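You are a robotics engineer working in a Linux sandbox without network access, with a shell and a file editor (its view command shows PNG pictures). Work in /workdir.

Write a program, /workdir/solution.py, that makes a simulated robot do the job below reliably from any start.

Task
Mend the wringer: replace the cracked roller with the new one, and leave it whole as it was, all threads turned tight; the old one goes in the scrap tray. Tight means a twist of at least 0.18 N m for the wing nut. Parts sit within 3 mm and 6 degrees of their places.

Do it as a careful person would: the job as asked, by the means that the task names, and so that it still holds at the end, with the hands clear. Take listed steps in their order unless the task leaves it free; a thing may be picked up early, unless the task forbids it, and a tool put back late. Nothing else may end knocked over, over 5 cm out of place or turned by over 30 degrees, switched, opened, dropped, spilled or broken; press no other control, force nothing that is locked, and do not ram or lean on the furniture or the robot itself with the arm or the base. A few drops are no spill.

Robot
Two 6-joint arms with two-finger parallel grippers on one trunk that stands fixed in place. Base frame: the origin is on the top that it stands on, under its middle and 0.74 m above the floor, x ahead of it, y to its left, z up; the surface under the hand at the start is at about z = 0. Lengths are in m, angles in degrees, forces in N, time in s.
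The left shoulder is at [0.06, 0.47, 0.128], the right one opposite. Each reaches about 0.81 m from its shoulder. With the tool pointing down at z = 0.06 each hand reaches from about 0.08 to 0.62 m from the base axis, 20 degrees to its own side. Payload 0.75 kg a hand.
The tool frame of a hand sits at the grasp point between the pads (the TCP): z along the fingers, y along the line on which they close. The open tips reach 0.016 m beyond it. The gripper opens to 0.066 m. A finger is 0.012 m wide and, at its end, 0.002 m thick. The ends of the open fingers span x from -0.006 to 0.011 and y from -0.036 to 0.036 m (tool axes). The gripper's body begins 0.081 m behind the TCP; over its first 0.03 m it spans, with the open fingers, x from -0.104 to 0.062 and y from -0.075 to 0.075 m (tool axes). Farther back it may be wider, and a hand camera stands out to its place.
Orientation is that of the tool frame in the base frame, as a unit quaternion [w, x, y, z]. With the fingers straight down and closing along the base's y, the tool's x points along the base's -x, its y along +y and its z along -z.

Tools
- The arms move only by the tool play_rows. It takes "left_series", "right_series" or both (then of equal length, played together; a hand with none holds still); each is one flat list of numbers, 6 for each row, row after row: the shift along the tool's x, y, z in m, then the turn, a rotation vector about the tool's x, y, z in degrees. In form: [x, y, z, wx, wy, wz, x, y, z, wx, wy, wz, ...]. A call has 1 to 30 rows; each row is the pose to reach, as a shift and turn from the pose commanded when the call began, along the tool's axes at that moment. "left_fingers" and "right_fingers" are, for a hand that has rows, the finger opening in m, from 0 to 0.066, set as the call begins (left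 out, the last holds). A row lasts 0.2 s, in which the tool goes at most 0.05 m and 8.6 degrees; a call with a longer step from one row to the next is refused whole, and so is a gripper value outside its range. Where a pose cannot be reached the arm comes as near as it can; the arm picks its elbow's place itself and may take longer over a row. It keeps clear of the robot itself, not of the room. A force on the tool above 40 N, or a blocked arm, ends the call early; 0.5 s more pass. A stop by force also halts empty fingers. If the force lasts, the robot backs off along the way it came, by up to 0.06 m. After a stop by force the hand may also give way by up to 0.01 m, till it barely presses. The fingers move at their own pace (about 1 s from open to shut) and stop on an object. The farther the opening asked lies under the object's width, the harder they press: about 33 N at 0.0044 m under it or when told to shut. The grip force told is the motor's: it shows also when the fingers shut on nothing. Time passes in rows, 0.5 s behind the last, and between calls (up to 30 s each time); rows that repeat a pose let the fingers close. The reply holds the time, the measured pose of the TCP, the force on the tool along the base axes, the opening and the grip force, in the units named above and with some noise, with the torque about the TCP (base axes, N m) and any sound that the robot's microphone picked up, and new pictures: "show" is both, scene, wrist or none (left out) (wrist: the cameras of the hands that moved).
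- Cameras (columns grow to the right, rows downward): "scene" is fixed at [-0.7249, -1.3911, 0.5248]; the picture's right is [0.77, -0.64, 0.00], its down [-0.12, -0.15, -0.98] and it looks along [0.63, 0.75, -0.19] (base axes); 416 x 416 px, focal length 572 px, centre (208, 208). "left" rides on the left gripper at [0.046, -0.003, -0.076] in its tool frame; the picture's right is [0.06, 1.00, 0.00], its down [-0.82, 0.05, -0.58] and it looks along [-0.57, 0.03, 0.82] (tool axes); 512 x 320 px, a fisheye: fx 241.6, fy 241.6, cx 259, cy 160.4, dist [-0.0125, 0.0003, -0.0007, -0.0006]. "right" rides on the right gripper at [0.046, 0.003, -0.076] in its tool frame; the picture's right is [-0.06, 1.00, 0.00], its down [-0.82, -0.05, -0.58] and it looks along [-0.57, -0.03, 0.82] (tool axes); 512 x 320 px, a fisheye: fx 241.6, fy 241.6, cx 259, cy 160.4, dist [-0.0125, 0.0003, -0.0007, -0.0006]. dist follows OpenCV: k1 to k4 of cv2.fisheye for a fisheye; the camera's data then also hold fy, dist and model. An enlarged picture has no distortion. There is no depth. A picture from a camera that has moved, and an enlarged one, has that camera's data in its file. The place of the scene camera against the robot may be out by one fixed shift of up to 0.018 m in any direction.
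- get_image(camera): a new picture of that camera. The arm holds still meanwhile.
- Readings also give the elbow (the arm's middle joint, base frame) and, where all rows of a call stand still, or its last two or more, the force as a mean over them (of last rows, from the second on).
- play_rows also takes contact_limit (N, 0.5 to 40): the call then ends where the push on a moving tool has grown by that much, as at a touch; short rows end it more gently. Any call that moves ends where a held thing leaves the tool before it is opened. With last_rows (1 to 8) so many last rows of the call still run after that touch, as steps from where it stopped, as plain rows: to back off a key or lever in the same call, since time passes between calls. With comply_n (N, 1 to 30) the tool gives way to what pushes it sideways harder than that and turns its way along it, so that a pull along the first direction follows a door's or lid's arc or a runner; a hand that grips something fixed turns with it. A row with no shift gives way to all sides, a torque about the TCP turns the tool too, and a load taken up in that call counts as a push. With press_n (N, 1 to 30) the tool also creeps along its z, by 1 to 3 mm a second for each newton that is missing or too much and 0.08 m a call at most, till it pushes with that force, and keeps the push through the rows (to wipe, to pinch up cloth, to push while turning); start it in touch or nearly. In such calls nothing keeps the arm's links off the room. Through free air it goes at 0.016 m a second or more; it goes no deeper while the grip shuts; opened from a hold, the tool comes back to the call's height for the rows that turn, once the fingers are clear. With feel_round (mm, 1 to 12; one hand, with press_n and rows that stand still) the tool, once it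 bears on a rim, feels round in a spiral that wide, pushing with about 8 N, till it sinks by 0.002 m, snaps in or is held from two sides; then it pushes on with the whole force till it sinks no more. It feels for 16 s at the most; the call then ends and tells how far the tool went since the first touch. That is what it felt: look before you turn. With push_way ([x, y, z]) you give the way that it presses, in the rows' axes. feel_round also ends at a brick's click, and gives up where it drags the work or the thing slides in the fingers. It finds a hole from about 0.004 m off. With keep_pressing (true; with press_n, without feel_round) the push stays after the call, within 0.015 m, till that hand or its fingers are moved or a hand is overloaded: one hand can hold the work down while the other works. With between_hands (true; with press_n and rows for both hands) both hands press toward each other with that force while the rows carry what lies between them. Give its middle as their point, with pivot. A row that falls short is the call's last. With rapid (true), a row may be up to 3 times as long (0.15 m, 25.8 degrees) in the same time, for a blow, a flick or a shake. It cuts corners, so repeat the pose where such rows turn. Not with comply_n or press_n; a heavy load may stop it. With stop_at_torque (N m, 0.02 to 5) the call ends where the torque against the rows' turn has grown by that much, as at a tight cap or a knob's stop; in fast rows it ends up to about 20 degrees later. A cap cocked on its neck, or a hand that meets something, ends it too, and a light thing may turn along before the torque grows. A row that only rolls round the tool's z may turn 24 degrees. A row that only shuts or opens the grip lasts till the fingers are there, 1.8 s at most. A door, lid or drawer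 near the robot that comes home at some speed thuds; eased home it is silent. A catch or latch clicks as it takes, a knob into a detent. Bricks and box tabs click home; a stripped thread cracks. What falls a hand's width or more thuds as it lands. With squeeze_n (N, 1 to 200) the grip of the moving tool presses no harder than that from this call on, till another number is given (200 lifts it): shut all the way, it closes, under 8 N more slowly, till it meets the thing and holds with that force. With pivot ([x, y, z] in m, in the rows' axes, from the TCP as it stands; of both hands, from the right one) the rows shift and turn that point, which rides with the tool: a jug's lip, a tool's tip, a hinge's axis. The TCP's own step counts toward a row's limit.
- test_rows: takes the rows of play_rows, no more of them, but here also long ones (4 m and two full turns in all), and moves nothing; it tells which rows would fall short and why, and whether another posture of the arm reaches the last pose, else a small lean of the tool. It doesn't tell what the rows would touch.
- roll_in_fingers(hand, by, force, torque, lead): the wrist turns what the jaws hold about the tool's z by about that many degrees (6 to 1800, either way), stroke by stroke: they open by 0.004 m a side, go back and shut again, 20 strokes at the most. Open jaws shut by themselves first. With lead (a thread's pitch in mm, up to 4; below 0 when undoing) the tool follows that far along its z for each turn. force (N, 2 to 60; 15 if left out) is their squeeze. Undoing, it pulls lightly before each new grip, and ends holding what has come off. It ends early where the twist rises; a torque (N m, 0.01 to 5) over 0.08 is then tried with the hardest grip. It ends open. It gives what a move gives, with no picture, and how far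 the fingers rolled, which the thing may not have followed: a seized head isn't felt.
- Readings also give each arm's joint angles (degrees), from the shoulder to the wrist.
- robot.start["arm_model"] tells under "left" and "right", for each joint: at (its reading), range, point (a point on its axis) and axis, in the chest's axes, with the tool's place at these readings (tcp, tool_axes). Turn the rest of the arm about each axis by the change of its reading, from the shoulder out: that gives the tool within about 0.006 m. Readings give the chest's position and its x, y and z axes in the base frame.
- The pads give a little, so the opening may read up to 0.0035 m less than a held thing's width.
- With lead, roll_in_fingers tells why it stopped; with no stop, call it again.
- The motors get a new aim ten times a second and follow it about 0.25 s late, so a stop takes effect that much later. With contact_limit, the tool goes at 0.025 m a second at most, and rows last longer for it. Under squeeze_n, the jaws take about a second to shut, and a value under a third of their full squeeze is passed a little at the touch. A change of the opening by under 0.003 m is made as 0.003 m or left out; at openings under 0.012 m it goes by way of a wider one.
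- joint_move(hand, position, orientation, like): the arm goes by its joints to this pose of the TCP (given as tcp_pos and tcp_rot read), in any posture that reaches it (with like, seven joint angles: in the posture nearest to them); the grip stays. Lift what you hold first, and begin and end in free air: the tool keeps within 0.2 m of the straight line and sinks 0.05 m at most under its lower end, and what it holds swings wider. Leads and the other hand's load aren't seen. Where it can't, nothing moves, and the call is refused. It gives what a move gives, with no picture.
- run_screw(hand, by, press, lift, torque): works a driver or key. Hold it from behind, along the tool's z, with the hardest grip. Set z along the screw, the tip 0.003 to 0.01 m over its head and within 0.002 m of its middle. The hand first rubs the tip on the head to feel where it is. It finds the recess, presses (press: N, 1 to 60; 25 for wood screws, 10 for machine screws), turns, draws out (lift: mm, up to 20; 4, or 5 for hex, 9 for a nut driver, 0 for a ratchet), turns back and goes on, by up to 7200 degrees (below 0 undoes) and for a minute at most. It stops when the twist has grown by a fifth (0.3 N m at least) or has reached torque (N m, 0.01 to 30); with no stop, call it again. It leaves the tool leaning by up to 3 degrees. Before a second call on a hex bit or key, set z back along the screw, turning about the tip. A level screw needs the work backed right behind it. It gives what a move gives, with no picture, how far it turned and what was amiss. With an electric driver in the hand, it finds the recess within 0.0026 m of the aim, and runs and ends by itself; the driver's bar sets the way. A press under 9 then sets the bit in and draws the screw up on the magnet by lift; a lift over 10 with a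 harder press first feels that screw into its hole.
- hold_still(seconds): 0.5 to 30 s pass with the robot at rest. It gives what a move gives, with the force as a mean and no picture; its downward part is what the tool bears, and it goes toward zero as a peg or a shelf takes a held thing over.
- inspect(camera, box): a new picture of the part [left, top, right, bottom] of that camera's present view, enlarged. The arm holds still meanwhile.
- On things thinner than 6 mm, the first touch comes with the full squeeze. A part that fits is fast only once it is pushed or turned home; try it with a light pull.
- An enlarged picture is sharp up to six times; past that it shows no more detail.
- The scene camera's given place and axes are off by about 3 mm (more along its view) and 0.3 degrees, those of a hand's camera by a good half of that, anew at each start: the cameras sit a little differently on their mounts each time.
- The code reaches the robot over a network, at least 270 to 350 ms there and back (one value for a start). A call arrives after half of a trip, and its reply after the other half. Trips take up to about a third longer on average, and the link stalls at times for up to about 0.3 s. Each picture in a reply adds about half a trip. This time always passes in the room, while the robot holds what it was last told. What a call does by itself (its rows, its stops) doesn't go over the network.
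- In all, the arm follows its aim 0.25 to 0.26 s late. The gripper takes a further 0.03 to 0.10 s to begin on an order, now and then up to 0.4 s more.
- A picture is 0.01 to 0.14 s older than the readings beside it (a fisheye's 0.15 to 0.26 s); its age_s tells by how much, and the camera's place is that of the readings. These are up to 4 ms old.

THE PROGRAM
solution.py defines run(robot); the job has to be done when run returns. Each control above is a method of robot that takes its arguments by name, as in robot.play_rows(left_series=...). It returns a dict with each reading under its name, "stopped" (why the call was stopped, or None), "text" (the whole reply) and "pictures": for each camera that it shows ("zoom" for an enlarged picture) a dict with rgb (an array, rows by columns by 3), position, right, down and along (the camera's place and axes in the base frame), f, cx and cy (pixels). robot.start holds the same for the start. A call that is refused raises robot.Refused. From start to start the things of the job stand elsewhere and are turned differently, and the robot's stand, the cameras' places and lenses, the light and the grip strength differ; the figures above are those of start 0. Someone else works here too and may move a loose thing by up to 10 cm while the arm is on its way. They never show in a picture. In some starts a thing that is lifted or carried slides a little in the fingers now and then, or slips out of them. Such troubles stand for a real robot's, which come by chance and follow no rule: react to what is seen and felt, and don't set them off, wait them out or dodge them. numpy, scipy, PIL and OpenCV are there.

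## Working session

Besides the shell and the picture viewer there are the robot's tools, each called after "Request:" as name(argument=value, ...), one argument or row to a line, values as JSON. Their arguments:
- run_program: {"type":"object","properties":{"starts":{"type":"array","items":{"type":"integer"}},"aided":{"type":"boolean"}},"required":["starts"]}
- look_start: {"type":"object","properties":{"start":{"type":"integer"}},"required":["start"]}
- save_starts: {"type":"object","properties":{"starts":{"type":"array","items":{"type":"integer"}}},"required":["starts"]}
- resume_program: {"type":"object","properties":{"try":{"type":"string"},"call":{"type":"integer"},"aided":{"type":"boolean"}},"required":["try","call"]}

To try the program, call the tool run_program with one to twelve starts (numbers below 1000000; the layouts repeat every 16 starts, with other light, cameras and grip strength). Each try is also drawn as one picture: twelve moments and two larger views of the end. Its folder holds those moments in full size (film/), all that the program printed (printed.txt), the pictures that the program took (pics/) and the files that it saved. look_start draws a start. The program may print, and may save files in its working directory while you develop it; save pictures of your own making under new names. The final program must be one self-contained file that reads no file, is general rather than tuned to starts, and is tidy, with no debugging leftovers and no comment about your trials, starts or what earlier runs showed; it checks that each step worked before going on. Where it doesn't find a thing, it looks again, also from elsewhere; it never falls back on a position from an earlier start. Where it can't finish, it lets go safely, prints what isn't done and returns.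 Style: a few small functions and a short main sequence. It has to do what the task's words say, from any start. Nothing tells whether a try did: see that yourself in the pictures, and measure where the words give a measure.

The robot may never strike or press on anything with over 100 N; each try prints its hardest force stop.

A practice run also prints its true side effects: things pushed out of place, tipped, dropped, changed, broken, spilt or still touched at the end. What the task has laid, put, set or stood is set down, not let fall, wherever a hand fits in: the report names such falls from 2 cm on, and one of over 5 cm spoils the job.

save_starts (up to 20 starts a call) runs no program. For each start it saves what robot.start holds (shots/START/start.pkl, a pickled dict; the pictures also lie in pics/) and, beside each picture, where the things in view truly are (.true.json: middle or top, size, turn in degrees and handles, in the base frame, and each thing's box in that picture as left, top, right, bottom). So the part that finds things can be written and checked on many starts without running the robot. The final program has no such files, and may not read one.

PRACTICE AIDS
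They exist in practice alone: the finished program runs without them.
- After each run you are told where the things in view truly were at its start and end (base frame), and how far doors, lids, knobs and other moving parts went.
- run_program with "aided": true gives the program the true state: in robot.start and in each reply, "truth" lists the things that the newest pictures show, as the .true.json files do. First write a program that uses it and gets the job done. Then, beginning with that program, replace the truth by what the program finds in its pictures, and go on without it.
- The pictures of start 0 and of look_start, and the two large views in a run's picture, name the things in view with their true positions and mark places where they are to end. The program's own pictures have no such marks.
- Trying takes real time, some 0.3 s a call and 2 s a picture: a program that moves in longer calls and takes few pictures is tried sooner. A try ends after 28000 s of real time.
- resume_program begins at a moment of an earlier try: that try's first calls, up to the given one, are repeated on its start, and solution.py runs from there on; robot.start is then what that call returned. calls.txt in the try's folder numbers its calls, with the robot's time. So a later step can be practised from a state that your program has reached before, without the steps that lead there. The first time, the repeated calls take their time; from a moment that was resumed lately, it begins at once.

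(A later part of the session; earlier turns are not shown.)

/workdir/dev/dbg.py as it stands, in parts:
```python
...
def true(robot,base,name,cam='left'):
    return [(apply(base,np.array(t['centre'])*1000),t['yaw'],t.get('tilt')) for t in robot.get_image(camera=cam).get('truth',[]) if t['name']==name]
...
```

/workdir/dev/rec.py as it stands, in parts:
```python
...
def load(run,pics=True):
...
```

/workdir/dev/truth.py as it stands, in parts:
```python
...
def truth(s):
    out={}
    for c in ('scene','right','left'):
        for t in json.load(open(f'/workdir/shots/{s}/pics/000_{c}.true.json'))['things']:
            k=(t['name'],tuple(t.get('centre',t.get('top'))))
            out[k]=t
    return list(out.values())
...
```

```bash
cd /workdir; cat dev/src/c_vision.py dev/src/d_arm.py
```

```text
# ---------------------------------------------------------------- pictures

class View:
    """A picture and its camera; T is the camera's pose."""

    def __init__(self, picture, base=np.eye(4)):
        self.f = np.array([picture['f'], picture.get('fy', picture['f'])])
        self.centre = np.array([picture['cx'], picture['cy']]) - .5
        self.lens = [*picture['dist'][::-1], 1] if picture.get('model') == 'fisheye' else None
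        self.T = base @ from_axes(picture['position'], [picture[k] for k in ('right', 'down', 'along')])
        self.log = np.log(cv2.GaussianBlur(picture['rgb'].astype(np.float32), (0, 0), .7) + 12)
        self.own = []
        self.balance()

    def balance(self):
        """Takes the colour cast out, going by the table."""
        seen, cast = tint(self.log[::4, ::4]).reshape(-1, 3) - COLOURS['table'], np.zeros(3)
        for radius in (.25, .15, .1, .1):
            near = (norm((seen - cast)[:, :2], axis=1) < radius) & (seen[:, 2] > -.7) & (seen[:, 1] - seen[:, 0] > -.17)
            if near.mean() > .08:
                cast = np.median(seen[near], 0)
        self.log -= np.float32([cast[0], 0, cast[1]])

    def project(self, points):
        Q = apply(inv(self.T), points)
        if self.lens is None:
            return self.centre + self.f * Q[..., :2] / np.maximum(Q[..., 2:], .1)
        angle = np.arctan2(norm(Q[..., :2], axis=-1, keepdims=True), Q[..., 2:])
        return self.centre + self.f * unit(Q[..., :2]) * angle * np.polyval(self.lens, np.minimum(angle, 1.4) ** 2)

    def rays(self, pixels):
        m = (pixels - self.centre) / self.f
        angle = radius = norm(m, axis=-1, keepdims=True)
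        for _ in range(4):
            angle = np.arctan(radius) if self.lens is None else radius / np.polyval(self.lens, angle ** 2)
        return np.concatenate([unit(m) * np.sin(angle), np.cos(angle)], -1) @ self.T[:3, :3].T

    def shows(self, pixels):
        inside = ((pixels > 3) & (pixels < np.array(self.log.shape[1::-1]) - 4)).all(-1)
        return inside if self.lens is None else inside & (norm(pixels - self.centre, axis=-1) < 250)


def sample(image, pixels):
    """The image's values at any array of pixel positions."""
    flat = pixels.reshape(-1, 2).astype(np.float32)
    rows = np.pad(flat, ((0, 1000 - len(flat) % 1000), (0, 0))).reshape(-1, 1000, 2)
    values = cv2.remap(image, rows, None, cv2.INTER_LINEAR, borderMode=cv2.BORDER_REPLICATE)
    return values.reshape(-1, *image.shape[2:])[:len(flat)].reshape(pixels.shape[:-1] + image.shape[2:])


def tint(log):
    """Log RGB in the terms of COLOURS."""
    return log @ np.array([[1, 0, 0], [-1, -1, 1], [0, 1, 0]], np.float32)


def across(view, points, tangents):
    """Pixels of edge points, and the edges' normals in the picture."""
    pixels = view.project(points)
    return pixels, unit(view.project(points + .1 * tangents) - pixels)[:, ::-1] * (-1, 1)


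def outline(view, things, others):
    """Visible edge points of the things: points, pixels, normals and the colours on both sides."""
    eye, rows = view.T[:3, 3], []
    for number, (T, solid) in enumerate((thing.T, solid) for thing in things for solid in thing.solids):
        a, b, n1, n2 = (solid.edges @ T[:3, :3].T).transpose(1, 0, 2)
        a, b = a + T[:3, 3], b + T[:3, 3]
        front1, front2 = ((eye - a) * n1).sum(1) > 0, ((eye - a) * n2).sum(1) > 0
        drawn = (front1 != front2) | (front1 & ((n1 * n2).sum(1) < .85))
        length = norm(b - a, axis=1) / norm((a + b) / 2 - eye, axis=1) * view.f[0]
        count = np.minimum(length / 4 + np.arange(len(a)) * .618 % 1, 300).astype(int) * drawn
        edge = np.repeat(np.arange(len(a)), count)
        along = (np.arange(len(edge)) - (np.cumsum(count) - count)[edge] + .5) / count[edge]
        rows.append(np.c_[a[edge] + (b - a)[edge] * along[:, None], unit(b - a)[edge], np.full(len(edge), number)])
    rows = np.vstack(rows)
    rows = rows[view.shows(view.project(rows[:, :3]))]
    points, owner, scene = rows[:, :3], rows[:, 6], [*things, *others, *view.own]
    pixels, normals = across(view, points, rows[:, 3:6])
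    rays = np.vstack([unit(points - eye), view.rays(pixels - 2 * normals), view.rays(pixels + 2 * normals)])
    distance, solid = (x.reshape(3, -1) for x in cast(scene, eye, rays))
    keep = (distance[0] > norm(points - eye, axis=1) - .4) & (solid[1:] == owner).any(0)
    colours = np.array([s.colour for thing in scene for s in thing.solids] + ['table'])
    return points[keep], pixels[keep], normals[keep], colours[solid[1:, keep]]


def find_edges(view, pixels, normals, sides, window):
    """Along each normal, the offset of the best step between the expected colours, and its weight."""
    steps, weights = np.arange(-window - 2.5, window + 2.6, .5), np.array([1, 1, .25])
    line = pixels[:, None] + steps[:, None] * normals[:, None]
    log = sum(sample(view.log, line + k * normals[:, None, ::-1] * (1, -1)) for k in (-1, 0, 1)) / 3
    seen, alike = tint(log) * weights, (sides[0] == sides[1])[:, None]
    before, after = (np.array([COLOURS[c] for c in side]).reshape(-1, 1, 3) * weights for side in sides)
    change = seen[:, 7:-3] - seen[:, 3:-7]
    score = np.where(alike, np.abs(change[..., 2]), (change * unit(after - before)).sum(2))
    for colour, expected, side in ((seen[:, :-10], before, sides[0]), (seen[:, 10:], after, sides[1])):
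        score = score * np.exp(-np.minimum(norm(colour - expected, axis=2), .5) ** 2 / .15 * (side != 'any')[:, None])
    row, best = np.arange(len(pixels)), np.argmax(score * np.exp(-.5 * (steps[5:-5] / window) ** 2), 1)
    weight = np.clip(score[row, best] / .06, 0, 1) * (0 < best) * (best < 4 * window) * np.where(alike[:, 0], .5, 1)
    ramp = np.exp(log[row[:, None], best[:, None] + np.arange(1, 10)])
    rise = (np.diff(ramp, axis=1) * (ramp[:, -1:] - ramp[:, :1])).sum(2)
    rise = np.maximum(rise - .4 * rise.max(1, keepdims=True), 0) + 1e-9
    return steps[best + 5] + rise @ np.arange(-1.75, 2, .5) / rise.sum(1), weight


def solve(residual, x, weight, spread, scale):
    """One robust least-squares step with a prior of zero: the estimate, its information, the residuals."""
    J = np.array([residual(x + e) - residual(x - e) for e in np.eye(len(x)) * .01]).T / .02
    start, step, prior = residual(x), 0 * x, np.diag(np.array(spread, float) ** -2)
    for width in (3, 2, 1.5, 1, 1, 1):
        k = weight / (1 + ((start + J @ step) / scale / width) ** 2) ** 2 / scale ** 2 / 8
        information = J.T @ (J * k[:, None]) + prior
        step = -np.linalg.solve(information, J.T @ (k * start) + prior @ x)
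    return x + step, information, start + J @ step


class Fit:
    """Moves things together, by about `spread` in the axes of `frame`, till their edges match the picture.

    motion: what to apply to their poses; share: the part of the `count` edge points that matches.
    """

    def __init__(self, view, things, others, frame, spread, windows=(6, 4, 2.5, 2)):
        x, self.motion = np.zeros(6), np.eye(4)
        for window in windows:
            points, pixels, normals, sides = outline(view, [t.at(self.motion @ t.T) for t in things], others)
            offset, weight = find_edges(view, pixels, normals, sides, window)
            local = apply(inv(self.motion @ frame), points)

            def residual(x):
                return ((view.project(apply(frame @ twist(x), local)) - pixels) * normals).sum(1) - offset

            x, self.information, miss = solve(residual, x, weight, spread, max(window / 4, .6))
            self.motion = frame @ twist(x) @ inv(frame)
        borders = sides[0] != sides[1]
        self.count = borders.sum()
        self.share = ((np.abs(miss) < 1) & (weight > .3) & borders).sum() / max(self.count, 20)
        self.T = self.motion @ things[0].T


def likeness(view, known):
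    """At every second pixel: how far the camera sees, and how like each colour it is, unless a known thing is why."""
    seen, scene = tint(view.log[::2, ::2]), [*known, *view.own]
    misfit = {name: (((seen - colour) * (1, 1, .15)) ** 2).sum(2) for name, colour in COLOURS.items() if name != 'any'}
    least = np.min(list(misfit.values()), 0)
    like = {name: np.exp((least - value) / .012) for name, value in misfit.items()}
    pixels = 2. * np.moveaxis(np.indices(least.shape)[::-1], 0, 2)
    depth, solid = (x.reshape(least.shape) for x in cast(scene, view.T[:3, 3], view.rays(pixels).reshape(-1, 3)))
    depth[~view.shows(pixels) | ((like['finger'] > .9) & (seen[..., 2] < 3.9))] = 0
    names, new = np.array([s.colour for thing in scene for s in thing.solids] + [''])[solid], 1
    for name in set(names.flat) - {''}:
        new = new * (1 - like[name] * ndimage.binary_dilation(names == name, iterations=2))
    return np.float32(np.minimum(depth, 3000)), {name: np.float32(value * new) for name, value in like.items()}


def marks(thing, count=60):
    """Well spread points just under the thing's surface, where its colour shows from above, and their colours."""
    solids = [s for s in thing.solids if s.colour not in ('steel', 'label') and s.extent.min() > .5]
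    points = [s.middle + (skin([s], max(norm(s.extent) / 12, 2)) - s.middle) * np.maximum(1 - 3 / s.extent, .4) for s in solids]
    colours = np.repeat([s.colour for s in solids], [len(p) for p in points])
    points, above = apply(thing.T, np.vstack(points)), np.array([0, 0, 500])
    first = cast([Thing(solids, thing.T)], above, unit(points - above))[1]
    shown = np.array([s.colour for s in solids])[first] == colours
    points, colours, distance, chosen = points[shown], colours[shown], np.inf, [0]
    while len(chosen) < count:
        distance = np.minimum(distance, norm(points - points[chosen[-1]], axis=1))
        chosen.append(distance.argmax())
    return points[chosen], colours[chosen]


class Evidence:
    """What several views tell of the colours over a patch of the table, besides the known things."""
    CELL = 4

    def __init__(self, views, known, centre, reach):
        self.xs, self.ys = (np.arange(c - r, c + r, self.CELL) for c, r in zip(centre, reach))
        self.maps, self.levels = [(view, *likeness(view, known)) for view in views], {}

    def level(self, z, colour):
        """The evidence for a colour at a height; what no view shows counts a little."""
        if (z, colour) not in self.levels:
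            points = np.stack(np.meshgrid(self.xs, self.ys, [z], indexing='ij'), -1)[:, :, 0]
            total, count = .03, .1
            for view, depth, like in self.maps:
                pixels = view.project(points)
                visible = view.shows(pixels) & (norm(points - view.T[:3, 3], axis=2) < sample(depth, pixels / 2) + 8)
                total, count = total + visible * sample(like[colour], pixels / 2), count + visible
            self.levels[z, colour] = np.float32(total / count)
        return self.levels[z, colour]

    def score(self, points, colours):
        """For each place on the grid, the mean evidence at the points shifted there."""
        total = 0
        for (x, y, z), colour in zip(points, colours):
            level = self.level(z // 8 * 8 + 4 if z < 48 else z // 16 * 16 + 8, colour)
            total = total + cv2.warpAffine(level, np.c_[np.eye(2), [-y / self.CELL, -x / self.CELL]], level.shape[::-1])
        return total / len(points)

    def best(self, thing, rests, count):
        """The likeliest poses of a thing that lies in one of the rests, turned any way."""
        found, chosen = [], []
        for rest in rests:
            points, colours = marks(thing.at(rest))
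            for yaw in range(0, 360, 6):
                score = self.score(points @ rot([0, 0, yaw]).T, colours)
                i, j = np.unravel_index(score.argmax(), score.shape)
                found.append((score[i, j], upright((self.xs[i], self.ys[j], 0), yaw) @ rest))
        for score, T in sorted(found, key=lambda f: -f[0]):
            if len(chosen) < count and score > .35 and all(np.abs(gap(T, other)).max() > 15 for other in chosen):
                chosen.append(T)
        return chosen


# ---------------------------------------------------------------- arms

class Chain:
    """Kinematics of one arm."""
    JOINTS = [0, 1, 3, 4, 5, 6]

    def __init__(self, start, name, base):
        model, chest = start['arm_model'][name], base @ from_axes(start['chest position'], start['chest axes'])
        self.zero, self.range, points, axes = (np.array(model[k])[self.JOINTS] for k in ('at', 'range', 'point', 'axis'))
        self.points, self.axes = apply(chest, 1000 * points), unit(axes @ chest[:3, :3].T)
        self.tool = chest @ from_axes(model['tcp'], model['tool_axes'])

    def forward(self, q):
        """Tool pose and Jacobian."""
        M, points, axes = np.eye(4), [], []
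        for R, point, axis in zip(rot(self.axes * (q - self.zero)[:, None]), self.points, self.axes):
            points.append(apply(M, point))
            axes.append(M[:3, :3] @ axis)
            M = M @ pose(point - R @ point, R)
        T = M @ self.tool
        return T, np.c_[np.radians(np.cross(axes, T[:3, 3] - points)), axes].T

    def inverse(self, T, q):
        """Joint angles near q for the pose, or None."""
        weights = np.array([1, 1, 1, 4, 4, 4])
        for _ in range(40):
            reached, J = self.forward(q)
            miss, J = gap(T, reached), J * weights[:, None]
            if np.abs(miss).max() < .05:
                return q
            step = np.linalg.solve(J.T @ J + .3 * np.eye(6), J.T @ (miss * weights))
            q = np.clip(q + step * min(1, 20 / np.abs(step).max()), *self.range.T)


class Arm:
    """One arm with its camera.

    Two Kalman filters make it exact. One holds the errors of the readings: joint offsets, camera mount,
    place of the base, and a local rest. The other holds how far each joint sags and lags behind its command.
    """

    def __init__(self, robot, name, base):
        self.robot, self.name, self.base, self.reply = robot, name, base, robot.start
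        self.chain = Chain(robot.start, name, base)
        self.command = self.read
        self.mount = inv(self.read) @ View(robot.start['pictures'][name], base).T
        self.errors = np.zeros(24)
        self.doubt = np.diag(np.r_[1, 1, 1, 3, 3, 3, 3, 3, 2, .3, .3, .3, 8, 8, 2, .3, .3, 2, .5, .5, .5, .2, .2, .2] ** 2)
        self.sag, self.lag = np.zeros(6), np.array([.27, .42, .52, .1, .1, .3])
        self.give_doubt = np.array([np.diag([.5, .35 * lag]) ** 2 for lag in self.lag])

    def value(self, key):
        return np.array(self.reply[f'{self.name}_{key}'])

    @property
    def read(self):
        return self.base @ pose(1000 * self.value('tcp_pos'), Rotation.from_quat(np.roll(self.value('tcp_rot'), -1)).as_matrix())

    @property
    def q(self):
        return self.value('joint angles')[Chain.JOINTS]

    @property
    def opening(self):
        return 1000 * self.value('grip_width')

    @property
    def tool(self):
        return self.corrected(self.read, self.q)

    def effects(self, T, q, camera=False):
        """How each error moves the tool, or the tool as its camera judges it."""
        R, base = T[:3, :3] * camera, np.eye(6)
        base[:3, 3:] = np.radians(np.cross(np.eye(3), T[:3, 3] - (0, 0, 100))).T
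        return np.hstack([self.chain.forward(q)[1], block_diag(R, R), base, np.eye(6)])

    def corrected(self, read, q):
        return nudge(read, self.effects(read, q) @ self.errors)

    def learn(self, effects, measured, noise):
        gain = self.doubt @ effects.T @ inv(effects @ self.doubt @ effects.T + noise)
        self.errors = self.errors + gain @ measured
        self.doubt = self.doubt - gain @ effects @ self.doubt

    def aim(self, T, q):
        """The reading and joint angles at which the tool truly is at T."""
        read = T
        for _ in range(2):
            read = nudge(read, gap(T, self.corrected(read, q)))
            q = self.chain.inverse(read, q)
            if q is None:
                raise Trouble(f'the {self.name} hand cannot reach {T[:3, 3].round()}')
        return nudge(read, gap(T, self.corrected(read, q))), q

    def wrist(self, T):
        """The heading of T, unwrapped about the middle of the wrist's range."""
        x, y = T[:2, 3] - self.chain.points[0, :2]
        return np.degrees(np.arctan2(y, x)) + wrap(heading(T) - np.degrees(np.arctan2(y, x)))

    def line(self, A, B, step):
        yaw, shift = np.array([0, 0, self.wrist(B) - self.wrist(A)]), B[:3, 3] - A[:3, 3]
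        tilt = rotvec(rot(-yaw) @ B[:3, :3] @ A[:3, :3].T)
        count = int(max(norm(shift) / step, norm(tilt + yaw) / 7.5)) + 1
        return [pose(A[:3, 3] + shift * t, rot(yaw * t) @ rot(tilt * t) @ A[:3, :3]) for t in np.arange(1, count + 1) / count]

    def play(self, commands, opening=None, **options):
        """Sends the commanded poses as rows; tells whether they ran to their end."""
        poses = [self.command]
        for T in commands:
            step, last = gap(T, poses[-1]), poses[-1]
            local = step[3:] @ last[:3, :3]
            rolls = norm(step[:3]) < 1e-6 and norm(local[:2]) < 1e-6
            count = int(max(norm(step[:3]) / 48, norm(local) / (23 if rolls else 8.4))) + 1
            poses += [nudge(last, step * k / count) for k in range(1, count + 1)]
        if opening is not None:
            options[self.name + '_fingers'] = opening / 1000
        for i in range(1, len(poses), 30):
            steps = [inv(self.command) @ T for T in poses[i:i + 30]]
            rows = [float(v) for T in steps for v in (*T[:3, 3] / 1000, *rotvec(T[:3, :3]))]
            self.reply = self.robot.play_rows(**{self.name + '_series': rows}, **options)
            self.command = self.command @ steps[-1]
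            if self.reply['stopped']:
                self.command = nudge(self.read, -self.chain.forward(self.q)[1] @ self.sag)
                self.give_doubt[:, 0, 0] += .25
                return False
        return True

    def move(self, *goals, step=40, free=True, **options):
        """Straight moves of the true tool. Free ones, which touch nothing, teach sag and lag."""
        start, first = self.tool, self.q
        q = turned = self.aim(start, first)[1]
        way, commands = np.zeros(6), []
        for A, B in zip((start, *goals), goals):
            for T in self.line(A, B, step):
                read, q = self.aim(T, q)
                moved, J = np.abs(q - turned) > .03, self.chain.forward(q)[1]
                way, turned = np.where(moved, np.sign(q - turned), way), np.where(moved, q, turned)
                commands.append(nudge(read, J @ (self.lag * way - self.sag)))
        done = self.play(commands + commands[-1:] * 2 + [nudge(read, -J @ self.sag)], **options)
        distance = norm(gap(goals[-1], start)[:3])
        self.errors[18:] *= np.exp(-distance / 150)
        self.doubt[18:, 18:] += np.diag([.25] * 3 + [.0225] * 3) * min(1, distance / 100 + .05)
        self.give_doubt[:, 0, 0] += (np.abs(q - first)[1:3].max() * .01 + .02) ** 2
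        if done and free:
            miss = np.linalg.solve(J.T @ J + np.eye(6) * .01, J.T @ gap(self.read, read))
            for j in np.flatnonzero(way):
                h, doubt = np.array([1, -way[j]]), self.give_doubt[j]
                gain = doubt @ h / (h @ doubt @ h + .0025)
                self.sag[j] += gain[0] * miss[j]
                self.lag[j] = max(0, self.lag[j] + gain[1] * miss[j])
                doubt -= np.outer(gain, h @ doubt)
        return done

    def settle(self, T, tolerance=.5, tries=3):
        for _ in range(tries):
            if np.abs(gap(self.tool, T)).max() > tolerance:
                self.move(T)

    def grip(self, opening):
        self.play([self.command], opening)

    def look(self, zoom=None):
        if zoom is None:
            picture = self.robot.get_image(camera=self.name)['pictures'][self.name]
        else:
            picture = self.robot.inspect(camera=self.name, box=zoom)['pictures']['zoom']
        view = View(picture, self.base)
        view.read = view.T @ inv(self.mount)
        return self.place(view)

    def place(self, view):
        """Puts the view's camera and the fingers where the calibration has them."""
        view.tool = self.corrected(view.read, self.q)
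        view.T = view.tool @ twist(self.errors[6:12]) @ self.mount
        view.own = [Thing(finger_shape(self.opening), view.tool)]
        return view

    def calibrate_mount(self):
        """Measures the camera against the rims of the open fingers."""
        view, x = self.look(), np.zeros(3)
        rim = np.array([[(15, 18.5, -20), (7.8, 2.9, 16)], [(-1.9, 0, 16), (-14.9, 3.6, -20)]]) + (0, self.opening / 2, 0)
        lines = [(a * (1, s, 1), (b - a) * (1, s, 1), s) for a, b in rim for s in (1, -1)]
        points = np.array([a + d * t for a, d, _ in lines for t in np.linspace(.08, .92, 24)])
        tangents = np.repeat([-s * unit(d) for _, d, s in lines], 24, 0) @ view.tool[:3, :3].T
        sides = np.repeat([['any'], ['finger']], len(points), 1)
        for window in (12, 8, 5, 3, 2):
            pixels, normals = across(view, apply(view.tool, points - x), tangents)
            offset, weight = find_edges(view, pixels, normals, sides, window)

            def residual(x):
                return ((view.project(apply(view.tool, points - x)) - pixels) * normals).sum(1) - offset

            x, information, _ = solve(residual, x, weight, [6, 6, 6], max(window / 4, .5))
        self.learn(np.eye(24)[6:9], x, inv(information) + np.eye(3) * .09)

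    def calibrate(self, view, known, others):
        """Corrects the arm by where the view shows the known things; tells whether it found them."""
        effects = self.effects(view.read, self.q, camera=True)
        spread = 2 * np.sqrt(np.diag(effects @ self.doubt @ effects.T)) + [1, 1, 1, .3, .3, .3]
        windows = (16, 12, 8, 6, 4, 2.5, 2) if norm(spread[3:]) > 3 else (6, 4, 2.5, 2)
        fit = Fit(view, known, others, pose(view.tool[:3, 3]), spread, windows)
        if fit.share < .5 or fit.count < 60:
            return False
        noise = inv(fit.information) + np.diag([.04] * 3 + [.005] * 3)
        self.learn(effects, gap(inv(fit.motion) @ view.tool, view.tool), noise)
        self.place(view)
        return True
```

```bash
cd /workdir; cat dev/exp.py dev/dbg.py dev/rec.py dev/build.py
```

```text
from dbg import *
OPEN=60
class Bench:
    def __init__(s,robot,base):
        s.robot=robot; s.base=base; s.arms={n:Arm(robot,n,base) for n in('left','right')}
        s.things=dict(frame=Thing(frame_shape()),bar=Thing(bar_shape(),pose([0,0,165])),old=Thing(roller_shape('cracked'),pose([0,0,102])))
        for n,k in(('left',1),('right',-1)):
            s.things[n+' nut']=Thing(nut_shape(),pose([0,k*160,173])); s.things[n+' bearing']=Thing(bearing_shape(),pose([0,k*131.5,104]))
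        s.cam=robot.start['pictures']['scene']
    def others(s,*names): return [t for n,t in s.things.items() if n not in names]
    def look(s,arm,known=('frame',)):
        v=arm.look(); T=v.tool; ok=arm.calibrate(v,[s.things[n] for n in known],s.others(*known))
        if DEBUG: print('   cal',arm.name,ok,gap(v.tool,T))
        return v
    def refit(s,v,name,spread,windows=(6,4,2.5,2),frame=None):
        t=s.things[name]; f=Fit(v,[t],s.others(name),t.T if frame is None else frame,spread,windows)
        if DEBUG: print('   fit',name,gap(f.T,t.T),'%.2f %d'%(f.share,f.count))
        if f.share>.5: t.T=f.T
        return f.share>.5
    def zoom(s,X,name,half=36): zoom(s.robot,s.cam,s.base,X,name,half)
    def rest(s,arm):
        k=1 if arm.name=='left' else -1; T=s.base@down((280,450*k,300)); up=arm.tool; up[2,3]=max(up[2,3],260); arm.move(up,T)
DEBUG=True
def middle(arm,p): return arm.wrist(down(p,-90 if arm.name=='left' else 90))*0+np.degrees(np.arctan2(*(np.array(p[:2])-arm.chain.points[0,:2])[::-1]))
def nut_grip(arm,T,way):
    """way +1: undoing"""
    m=middle(arm,T[:3,3]); yaw=m-way*75+wrap(heading(T)+90-(m-way*75),180)
    return upright(T[:3,3]+(0,0,18),yaw)@down((1,0,0))
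def roll(arm,by,lift=0,**kw):
    C=raised(arm.command,lift)
    return arm.play([C@twist([0,0,0,0,0,-by*k/2]) for k in((0,1,2) if lift else (1,2))],**kw)
def take_nut(b,arm,name,way):
    nut=b.things[name]
    v=b.look(arm); b.refit(v,name,[1.5,1.5,1,.5,.5,20],(10,6,4,2.5,2))
    T=nut_grip(arm,nut.T,way); arm.move(T,step=8); arm.settle(T,.7,1); e=gap(arm.tool,T); arm.grip(0)
    print(name,'z %.1f yaw %.0f'%(nut.T[2,3],heading(nut.T)),e[:3],'w',arm.opening)
    if not 14<arm.opening<20: raise Trouble('width')
    return min(180,165-way*(arm.wrist(T)-middle(arm,T[:3,3])))
def let_go_and_return(b,arm,name,way):
    arm.grip(OPEN); roll(arm,arm.wrist(nut_grip(arm,b.things[name].T,way))-arm.wrist(arm.tool),lift=10)
def unscrew(b,arm,name):
    nut=b.things[name]; T=nut_grip(arm,nut.T,1); arm.move(raised(T,40),raised(T,10),opening=OPEN)
    for k in range(20):
        by=take_nut(b,arm,name,1); roll(arm,by); nut.T=nut.T@twist([0,0,by/360*PITCH,0,0,by])
        C=arm.command; z=arm.tool[2,3]; tq=arm.value('wrist_torque')[2]
        if nut.T[2,3]>178:
            arm.play([raised(C,7)]*2); rise=arm.tool[2,3]-z; print('   rise %.1f'%rise,arm.value('contact_force'),tq)
            if rise>3.5: nut.T=raised(nut.T,rise); return
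            arm.play([C])
        let_go_and_return(b,arm,name,1)
def in_hand(b,arm,name,grip,zoom=None):
    """measure the pose in the hand"""
    t=b.things[name]; t.T=arm.tool@grip; v=b.look(arm); t.T=v.tool@grip
    if zoom: v=arm.look(zoom)
    b.refit(v,name,[3,.7,2,1,4,8 if 'nut' in name or 'bearing' in name else 1],(10,6,4,2.5,2),frame=v.tool)
    cv2.imwrite(f'hand_{b.robot.n}.png',draw(v,[t],b.others(name)))
    return inv(v.tool)@t.T
def lower(arm,T,beyond=5):
    arm.move(raised(T,-beyond),step=4,free=False); return gap(arm.tool,T)
def nut_grip(arm,T,way):
    m=middle(arm,T[:3,3]); yaw=m-way*75+wrap(heading(T)+90-(m-way*75),180)
    return upright(T[:3,3]+(0,0,19.3),yaw)@down((1,0,0))
def take_nut(b,arm,name,way):
    nut=b.things[name]; p=nut.T[:3,3].copy(); p[:2]=0,160*np.sign(p[1])
    v=b.look(arm); b.refit(v,name,[1.5,1.5,.3,.3,.3,20],(10,6,4,2.5,2))
    T=nut_grip(arm,nut.T,way); nut.T=upright(p,heading(nut.T)); arm.move(T,step=8); arm.settle(T,.8,2); e=gap(arm.tool,T); arm.grip(0)
    print(name,'z %.1f yaw %.0f'%(nut.T[2,3],heading(nut.T)),e[:3],'w',arm.opening)
    if not 14<arm.opening<20: raise Trouble('width')
    return min(180,165-way*(arm.wrist(T)-middle(arm,T[:3,3])))
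def touch(arm,T,start=3,end=-6,step=1.5):
    for h in np.arange(start,end-.1,-step):
        arm.move(raised(T,h),step=3,free=False); e=gap(arm.tool,raised(T,h)); F=arm.value('contact_force')
        if DEBUG: print('   touch',h,e[:3],F)
        if e[2]+F[2]/2>3.5: break
    return gap(arm.tool,T)[2]
def relax(arm): arm.play([nudge(arm.read,-arm.chain.forward(arm.q)[1]@arm.sag)])
def twist_in(arm,by,torque):
    C=arm.command; n=int(by/15)+1
    return arm.play([C@twist([0,0,0,0,0,by*k/n]) for k in range(1,n+1)],stop_at_torque=torque)
def travel(arm,T,step=40,**kw):
    if norm(gap(arm.tool,T)[:2])<20: return arm.move(T,step=step,**kw)
    A=arm.tool; B=T.copy(); A[2,3]=max(A[2,3],250); B[2,3]=max(B[2,3],250); return arm.move(A,B,T,step=step,**kw)
def grasp(b,arm,name,grip,spread,above=45):
    t=b.things[name]; travel(arm,raised(t.T@grip,above),opening=66); v=b.look(arm); b.refit(v,name,spread,(10,6,4,2.5,2)); cv2.imwrite(f'look_{b.robot.n}.png',draw(v,list(b.things.values())))
    T=t.T@grip; arm.move(raised(T,6),step=15); arm.move(T,step=4); arm.settle(T,.8,2); e=gap(arm.tool,T); arm.grip(0)
    print('grasp',name,e,'w',arm.opening,arm.value('contact_force'),gap(arm.tool,T)[:3]); g=inv(arm.tool)@t.T; g[1,3]=0; return g
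def put(b,arm,name,g,goal,end=-6):
    T=goal@inv(g); travel(arm,raised(T,15),step=25); g=in_hand(b,arm,name,g); T=goal@inv(g); arm.move(raised(T,5),step=5)
    print('put',name,touch(arm,T,end=end)); relax(arm); b.things[name].T=arm.tool@g; arm.grip(66); arm.move(raised(arm.tool,50),step=15)
    v=b.look(arm); b.refit(v,name,[3,3,1,.3,.3,10]); cv2.imwrite(f'look_{b.robot.n}.png',draw(v,list(b.things.values())))
"""dev: debugging helpers round sol.py"""
import sol,json,glob,time
from sol import *
from rec import Rec,load,checkpoint,restore
np.set_printoptions(precision=2,suppress=True,linewidth=170)
def draw(view,things,others=(),scale=2):
    im=np.clip(np.exp(view.log)-12,0,255).astype(np.uint8)[...,::-1]
    im=cv2.resize(im,None,fx=scale,fy=scale,interpolation=cv2.INTER_CUBIC)
    if things:
        P,u,N,s=outline(view,things,others)
        for p,a,b in zip(u,*s): cv2.circle(im,tuple(np.round(((p+.5)*scale-.5)*8).astype(int).tolist()),7,(255,0,255) if a!=b else (0,255,255),-1,cv2.LINE_AA,3)
    return im
def grid(ims,cols,out='/workdir/dev/m.png',h=None):
    H=h or max(i.shape[0] for i in ims)
    ims=[cv2.resize(i,(int(i.shape[1]*H/i.shape[0]),H),interpolation=cv2.INTER_AREA if H<i.shape[0] else cv2.INTER_CUBIC) for i in ims]
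    W=max(i.shape[1] for i in ims); ims=[np.pad(i,((0,0),(0,W-i.shape[1]),(0,0))) for i in ims]
    while len(ims)%cols: ims.append(np.zeros_like(ims[0]))
    cv2.imwrite(out,np.vstack([np.hstack(ims[k:k+cols]) for k in range(0,len(ims),cols)]))
def picfile(f):
    p=json.load(open(f+'.json')); p['rgb']=cv2.imread(f+'.png')[...,::-1].copy(); return p
def zoom(robot,cam,base,X,name,half=36):
    u=np.round(View(cam,base).project(np.array(X,float)))
    r=robot.inspect(camera='scene', box=[int(u[0]-half),int(u[1]-half),int(u[0]+half),int(u[1]+half)])
    cv2.imwrite(name+'.png', r['pictures']['zoom']['rgb'][..., ::-1])
def true(robot,base,name,cam='left'):
    return [(apply(base,np.array(t['centre'])*1000),t['yaw'],t.get('tilt')) for t in robot.get_image(camera=cam).get('truth',[]) if t['name']==name]
def replay(run,ck,lo,hi,src=None):
    """yields (n,arm,view,entry) for hand pictures, with the calibration of a checkpoint"""
    class R:
        def __getattr__(s,k): return lambda **kw: s.r
    rb=Rec.__new__(Rec); rb.r=R(); b=restore(rb,src or run,ck)[0]; fake=R()
    for a in b.arms.values(): a.robot=fake
    for e in load(run):
        if 'left_tcp_pos' in e['r']:
            for a in b.arms.values(): a.reply=e['r']
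        if lo<=e['n']<=hi and e['name'] in('get_image','inspect') and e['kw']['camera']!='scene':
            a=b.arms[e['kw']['camera']]; fake.r=e['r']; yield e['n'],a,a.look(e['kw'].get('box')),b
"""dev only: wraps the robot, logs each call and reply (pictures as png bytes)"""
import pickle, cv2, numpy as np
def pack(r):
    r=dict(r); P={}
    for c,p in r.get('pictures',{}).items():
        p=dict(p); p['png']=cv2.imencode('.jpg',p.pop('rgb')[...,::-1],[cv2.IMWRITE_JPEG_QUALITY,97,cv2.IMWRITE_JPEG_SAMPLING_FACTOR,cv2.IMWRITE_JPEG_SAMPLING_FACTOR_444])[1].tobytes(); P[c]=p
    r['pictures']=P; return r
def unpack(r):
    for c,p in r.get('pictures',{}).items():
        if 'png' in p: p['rgb']=cv2.imdecode(np.frombuffer(p.pop('png'),np.uint8),1)[...,::-1].copy()
    return r
class Rec:
    def __init__(s,robot):
        s.r=robot; s.start=robot.start; s.Refused=robot.Refused; s.f=open('log.pkl','wb'); s.n=0; s.tag=''
        s.put('start',{},robot.start)
    def put(s,name,kw,r):
        pickle.dump(dict(n=s.n,name=name,kw=kw,tag=s.tag,r=pack(r)),s.f); s.f.flush()
    def __getattr__(s,name):
        def call(**kw):
            s.n+=1
            try: r=getattr(s.r,name)(**kw)
            except s.Refused as e:
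                s.put(name,kw,{'refused':str(e)}); raise
            s.put(name,kw,r); return r
        return call
def load(run,pics=True):
    import glob
    d=run if '/' in run else sorted(glob.glob(f'/workdir/runs/{run}*'))[-1]
    f=open(d+'/log.pkl','rb'); out=[]
    while True:
        try: e=pickle.load(f)
        except Exception: break
        if pics: unpack(e['r'])
        out.append(e)
    return out
class _P(pickle.Pickler):
    def persistent_id(s,o): return 'robot' if isinstance(o,Rec) else None
def checkpoint(robot,name,state):
    with open(f'ck_{name}.pkl','wb') as f: _P(f).dump((robot.n,state))
    print(f'== checkpoint {name} at call {robot.n}',flush=True)
def restore(robot,run,name):
    import glob
    class U(pickle.Unpickler):
        def persistent_load(s,p): return robot
    d=sorted(glob.glob(f'/workdir/runs/{run}*'))[-1]
    robot.n,state=U(open(f'{d}/ck_{name}.pkl','rb')).load(); return state
def scene_zoom(robot,pic,X,name,half=36):
    d=np.array(X)-pic['position']; z=d@pic['along']; u=np.round([pic['cx']+pic['f']*(d@pic['right'])/z, pic['cy']+pic['f']*(d@pic['down'])/z])
    r=robot.inspect(camera='scene', box=[int(u[0]-half),int(u[1]-half),int(u[0]+half),int(u[1]+half)])
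    cv2.imwrite(name+'.png', r['pictures']['zoom']['rgb'][..., ::-1])
import glob
open('/workdir/dev/sol.py','w').write(''.join(open(f).read() for f in sorted(glob.glob('/workdir/dev/src/*.py'))).rstrip()+'\n')
```

```bash
cd /workdir; cat dev/t10.py dev/truth.py dev/mont.py dev/show.py; cat solution.py; ls runs; ls shots/8 shots/8/pics; python3 - <<'E'
import json
for t in json.load(open('shots/8/pics/000_scene.true.json')): print(t)
E
```

```text
from dbg import *
import pickle
from truth import truth
fr=frame_shape(); W=fr+[Solid(s.colour,s.points+(0,0,165)) for s in bar_shape()]+[Solid(s.colour,s.points+(0,0,102)) for s in roller_shape('cracked')]
for s in range(16):
    st=pickle.load(open(f'/workdir/shots/{s}/start.pkl','rb')); vs=[]
    class R: start=st; get_image=lambda camera: st
    for n in('left','right'): vs.append(Arm(R,n,np.eye(4)).look())
    c=np.array([t for t in truth(s) if t['name']=='pressure bar'][0]['centre'])*1000
    t=time.time(); out=[]
    for v in vs:
        ev=Evidence([v],[Thing(robot_shape())],(350,0),(330,600)); C=ev.best(Thing(W),[np.eye(4)],4); res=[]
        for T in C:
            f=Fit(v,[Thing(W,T)],[],pose(v.tool[:3,3]),[15,15,8,4,4,6],(16,12,8,6,4,2.5,2)); res.append((float(round(f.share,2)),int(f.count),(f.T[:2,3]-c[:2]).round().tolist(),round(heading(f.T))))
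        out.append(sorted(res)[::-1][:2])
    print(s,'%.1f'%(time.time()-t),str(out).replace('np.float64',''))
import json,glob
def truth(s):
    out={}
    for c in ('scene','right','left'):
        for t in json.load(open(f'/workdir/shots/{s}/pics/000_{c}.true.json'))['things']:
            k=(t['name'],tuple(t.get('centre',t.get('top'))))
            out[k]=t
    return list(out.values())
if __name__=='__main__':
    import pickle
    for s in range(16):
        st=pickle.load(open(f'/workdir/shots/{s}/start.pkl','rb'))
        print('--',s,st['left_tcp_pos'],st['right_tcp_pos'],st['chest position'],st['pictures']['scene']['position'], st['arm_model']['left']['point'][0])
        for t in sorted(truth(s),key=lambda t:t['name']):
            if t['name'] in('scrap',): continue
            print('   ',t['name'],t.get('centre'),t.get('size'),t.get('yaw'),t.get('tilt'),t.get('foot_top_z'),t.get('handles',''))
import sys,cv2,numpy as np
def mont(files,out,cols=3,h=None):
    ims=[cv2.imread(f) for f in files]
    H=h or max(i.shape[0] for i in ims)
    ims=[cv2.resize(i,(int(i.shape[1]*H/i.shape[0]),H),interpolation=cv2.INTER_CUBIC if H>i.shape[0] else cv2.INTER_AREA) for i in ims]
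    W=max(i.shape[1] for i in ims)
    for i,f in zip(ims,files): cv2.putText(i,f.split('/')[-1][:-4],(3,14),0,0.5,(0,255,255),1)
    ims=[np.pad(i,((0,0),(0,W-i.shape[1]),(0,0))) for i in ims]
    while len(ims)%cols: ims.append(np.zeros_like(ims[0]))
    cv2.imwrite(out,np.vstack([np.hstack(ims[k:k+cols]) for k in range(0,len(ims),cols)]))
if __name__=='__main__':
    mont(sys.argv[3:],'/workdir/dev/m.png',int(sys.argv[1]),int(sys.argv[2]) or None)
import sys
from rec import load
from kin import *
np.set_printoptions(precision=1,suppress=True,linewidth=200)
L=load(sys.argv[1],False); a,b=int(sys.argv[2]),int(sys.argv[3])
for e in L:
    if a<=e['n']<=b:
        r=e['r']; kw=e['kw']; s=f"{e['n']} {e['name']}"
        for h in('left','right'):
            if (h+'_series' in kw or kw.get('hand')==h) and h+'_tcp_pos' in r:
                ser=np.array(kw.get(h+'_series',[0]*6)).reshape(-1,6)
                s+=f" {h[0]} n{len(ser)} {ser[-1]*[1e3,1e3,1e3,1,1,1]} f{kw.get(h+'_fingers','')} -> {np.array(r[h+'_tcp_pos'])*1000} q{np.array(r[h+'_joint angles'])[[0,1,3,4,5,6]]} F{np.array(r[h+'_contact_force'])} M{r[h+'_wrist_torque']} w{r[h+'_grip_width']} t{r['clock']}"
        print(s,(r.get('stopped') or '')[:70],r.get('refused',''))
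import sys; sys.path.insert(0,'/workdir/dev')
from exp import *
import exp
def run(robot):
    robot=Rec(robot); b,g=restore(robot,'014','bearup'); L,R=b.arms.values(); L.reply=R.reply=robot.start; th=b.things
    put(b,L,'left bearing',g,upright((70,420,0)))
    T=L.tool
    for yaw in(0,-130): L.move(down((70,420,85),yaw)); L.look(); L.look([176,20,336,180])
    b.rest(L)
    g=grasp(b,R,'right bearing',upright((0,0,47),90)@down((2.5,0,0)),[1,1,.3,.3,.3,2]); R.move(raised(R.tool,45),step=6,free=False)
    put(b,R,'right bearing',g,upright((-190,-110,0)))
    checkpoint(robot,'old',(b,))
    g=grasp(b,R,'old',upright((0,0,0),90)@down((1,0,0)),[1,3,.5,.2,.1,.5]); R.move(raised(R.tool,60),step=6,free=False); print(R.value('contact_force'))
    g=in_hand(b,R,'old',g); print(g[:3,3],rotvec(g[:3,:3]@rot([0,180,0])@rot([0,0,-90])))
    put(b,R,'old',g,upright((50,-330,27),-90)); print(true(robot,b.base,'cracked roller','right')); b.rest(R)
    checkpoint(robot,'empty',(b,))
    for yaw,y in((0,125),(-90,131),(-180,125),(90,120)):
        travel(L,down((0,y,205),yaw)); L.move(down((0,y,165 if yaw%180 else 205),yaw)); b.look(L); L.look([176,20,336,180])
    b.rest(L); b.zoom((0,131,115),'z_pocket',20)
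    checkpoint(robot,'new',(b,))
002_start6
003_start11
003_start2
003_start8
004_start1
005_start8
006_start8
007_start8
008_start8
009_start8
010_start8
011_start8
012_start8
013_start8
014_start8
015_start8
016_start8
shots/8:
pics
start.pkl

shots/8/pics:
000_left.json
000_left.png
000_left.true.json
000_right.json
000_right.png
000_right.true.json
000_scene.json
000_scene.png
000_scene.true.json
time_s
things
```

View /workdir/start0/pics/000_scene.png

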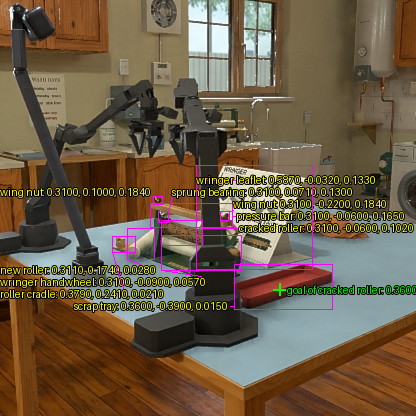

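```bash
cd /workdir/dev; python3 - <<'E'
from truth import *
import numpy as np
for s in range(16):
    T={t['name']:t for t in truth(s)}
    c=np.array(T['pressure bar']['centre'])*1000; c[2]=0
    print(s,c[:2],*[f"\n    {n}: {(np.array(T[n]['centre'])*1000-c).round()} sz{(np.array(T[n]['size'])*1000).round()} yaw{T[n].get('yaw')} t{T[n].get('tilt')}" for n in('new roller','roller cradle','wringer leaflet','scrap tray') if n in T and (s in(0,5) or n!='scrap tray')])
E
```

```text
0 [310. -60.] 
    new roller: [  1. 234.  28.] sz[279.  46.  46.] yaw35.0 t63 
    roller cradle: [ 69. 301.  21.] sz[290.  60.  42.] yaw1.0 t0 
    wringer leaflet: [277.  28. 133.] sz[420. 193. 265.] yaw-95.0 t0 
    scrap tray: [  50. -330.   15.] sz[110. 330.  30.] yaw-90.0 t0
1 [310. -60.] 
    new roller: [-66. 218.  23.] sz[279.  46.  46.] yaw-180.0 t0 
    roller cradle: [ 40. 300.  21.] sz[290.  60.  42.] yaw0.0 t0 
    wringer leaflet: [263.   5. 133.] sz[420. 193. 265.] yaw-93.0 t0
2 [ 310. -110.] 
    new roller: [-25. 227.  28.] sz[279.  46.  46.] yaw-135.0 t126 
    roller cradle: [  7. 311.  21.] sz[290.  60.  42.] yaw6.0 t0 
    wringer leaflet: [225.  13. 133.] sz[420. 193. 265.] yaw-84.0 t0
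3 [ 310. -110.] 
    new roller: [-51. 212.  23.] sz[279.  46.  46.] yaw-157.0 t130 
    roller cradle: [-19. 328.  21.] sz[290.  60.  42.] yaw21.0 t0 
    wringer leaflet: [273.   2. 133.] sz[420. 193. 265.] yaw-88.0 t0
4 [260. -10.] 
    new roller: [-120.  143.   23.] sz[279.  46.  46.] yaw45.0 t180 
    roller cradle: [-65. 265.  21.] sz[290.  60.  42.] yaw15.0 t0 
    wringer leaflet: [248. 102. 133.] sz[420. 193. 265.] yaw-79.0 t0
5 [310. -60.] 
    new roller: [ 86. 210.  28.] sz[279.  46.  46.] yaw-86.0 t60 
    roller cradle: [ 40. 300.  21.] sz[290.  60.  42.] yaw0.0 t0 
    wringer leaflet: [220. -28. 133.] sz[420. 193. 265.] yaw-85.0 t0 
    scrap tray: [  50. -330.   15.] sz[110. 330.  30.] yaw-90.0 t0
6 [310. -60.] 
    new roller: [-82. 120.  23.] sz[279.  46.  46.] yaw83.0 t0 
    roller cradle: [ 40. 300.  21.] sz[290.  60.  42.] yaw0.0 t0 
    wringer leaflet: [276. -43. 133.] sz[420. 193. 265.] yaw-95.0 t0
7 [310. -60.] 
    new roller: [-156.  203.   23.] sz[279.  46.  46.] yaw25.0 t0 
    roller cradle: [-15. 296.  21.] sz[290.  60.  42.] yaw-14.0 t0 
    wringer leaflet: [280.  32. 133.] sz[420. 193. 265.] yaw-95.0 t0
8 [310. -60.] 
    new roller: [-86. 243.  31.] sz[279.  46.  46.] yaw-129.0 t5 
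    roller cradle: [-47. 272.  21.] sz[290.  60.  42.] yaw-5.0 t0 
    wringer leaflet: [266.  14. 133.] sz[420. 193. 265.] yaw-96.0 t0
9 [310. -60.] 
    new roller: [-78. 114.  23.] sz[279.  46.  46.] yaw86.0 t0 
    roller cradle: [ 40. 300.  21.] sz[290.  60.  42.] yaw0.0 t0 
    wringer leaflet: [199. -29. 133.] sz[420. 193. 265.] yaw-92.0 t0
10 [310. -60.] 
    new roller: [-21. 288.  29.] sz[279.  46.  46.] yaw122.0 t4 
    roller cradle: [ 11. 337.  21.] sz[290.  60.  42.] yaw-2.0 t0 
    wringer leaflet: [255.  21. 133.] sz[420. 193. 265.] yaw-98.0 t0
11 [ 310. -110.] 
    new roller: [-84. 311.  31.] sz[279.  46.  46.] yaw-33.0 t0 
    roller cradle: [-30. 329.  21.] sz[290.  60.  42.] yaw11.0 t0 
    wringer leaflet: [182. -10. 133.] sz[420. 193. 265.] yaw-91.0 t0
12 [310. -60.] 
    new roller: [-106.  284.   31.] sz[279.  46.  46.] yaw-15.0 t0 
    roller cradle: [-51. 281.  21.] sz[290.  60.  42.] yaw10.0 t0 
    wringer leaflet: [202. -12. 133.] sz[420. 193. 265.] yaw-83.0 t0
13 [310. -60.] 
    new roller: [-42. 220.  23.] sz[279.  46.  46.] yaw4.0 t111 
    roller cradle: [ 26. 294.  21.] sz[290.  60.  42.] yaw-7.0 t0 
    wringer leaflet: [218. -41. 133.] sz[420. 193. 265.] yaw-95.0 t0
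14 [310. -10.] 
    new roller: [-110.  169.   27.] sz[279.  46.  46.] yaw-141.0 t4 
    roller cradle: [-61. 264.  21.] sz[290.  60.  42.] yaw5.0 t0 
    wringer leaflet: [255.  -8. 133.] sz[420. 193. 265.] yaw-103.0 t0
15 [260.  90.] 
    new roller: [-123.  193.   31.] sz[279.  46.  46.] yaw33.0 t0 
    roller cradle: [-61. 222.  21.] sz[290.  60.  42.] yaw2.0 t0 
    wringer leaflet: [222.  -7. 133.] sz[420. 193. 265.] yaw-91.0 t0
```

```bash
cd /workdir; rm -f dev/m.png; python3 dev/mont.py 3 260 shots/{0,4,5,6,9,14,15,2,7}/pics/000_left.png
```

```text
(no output)
```

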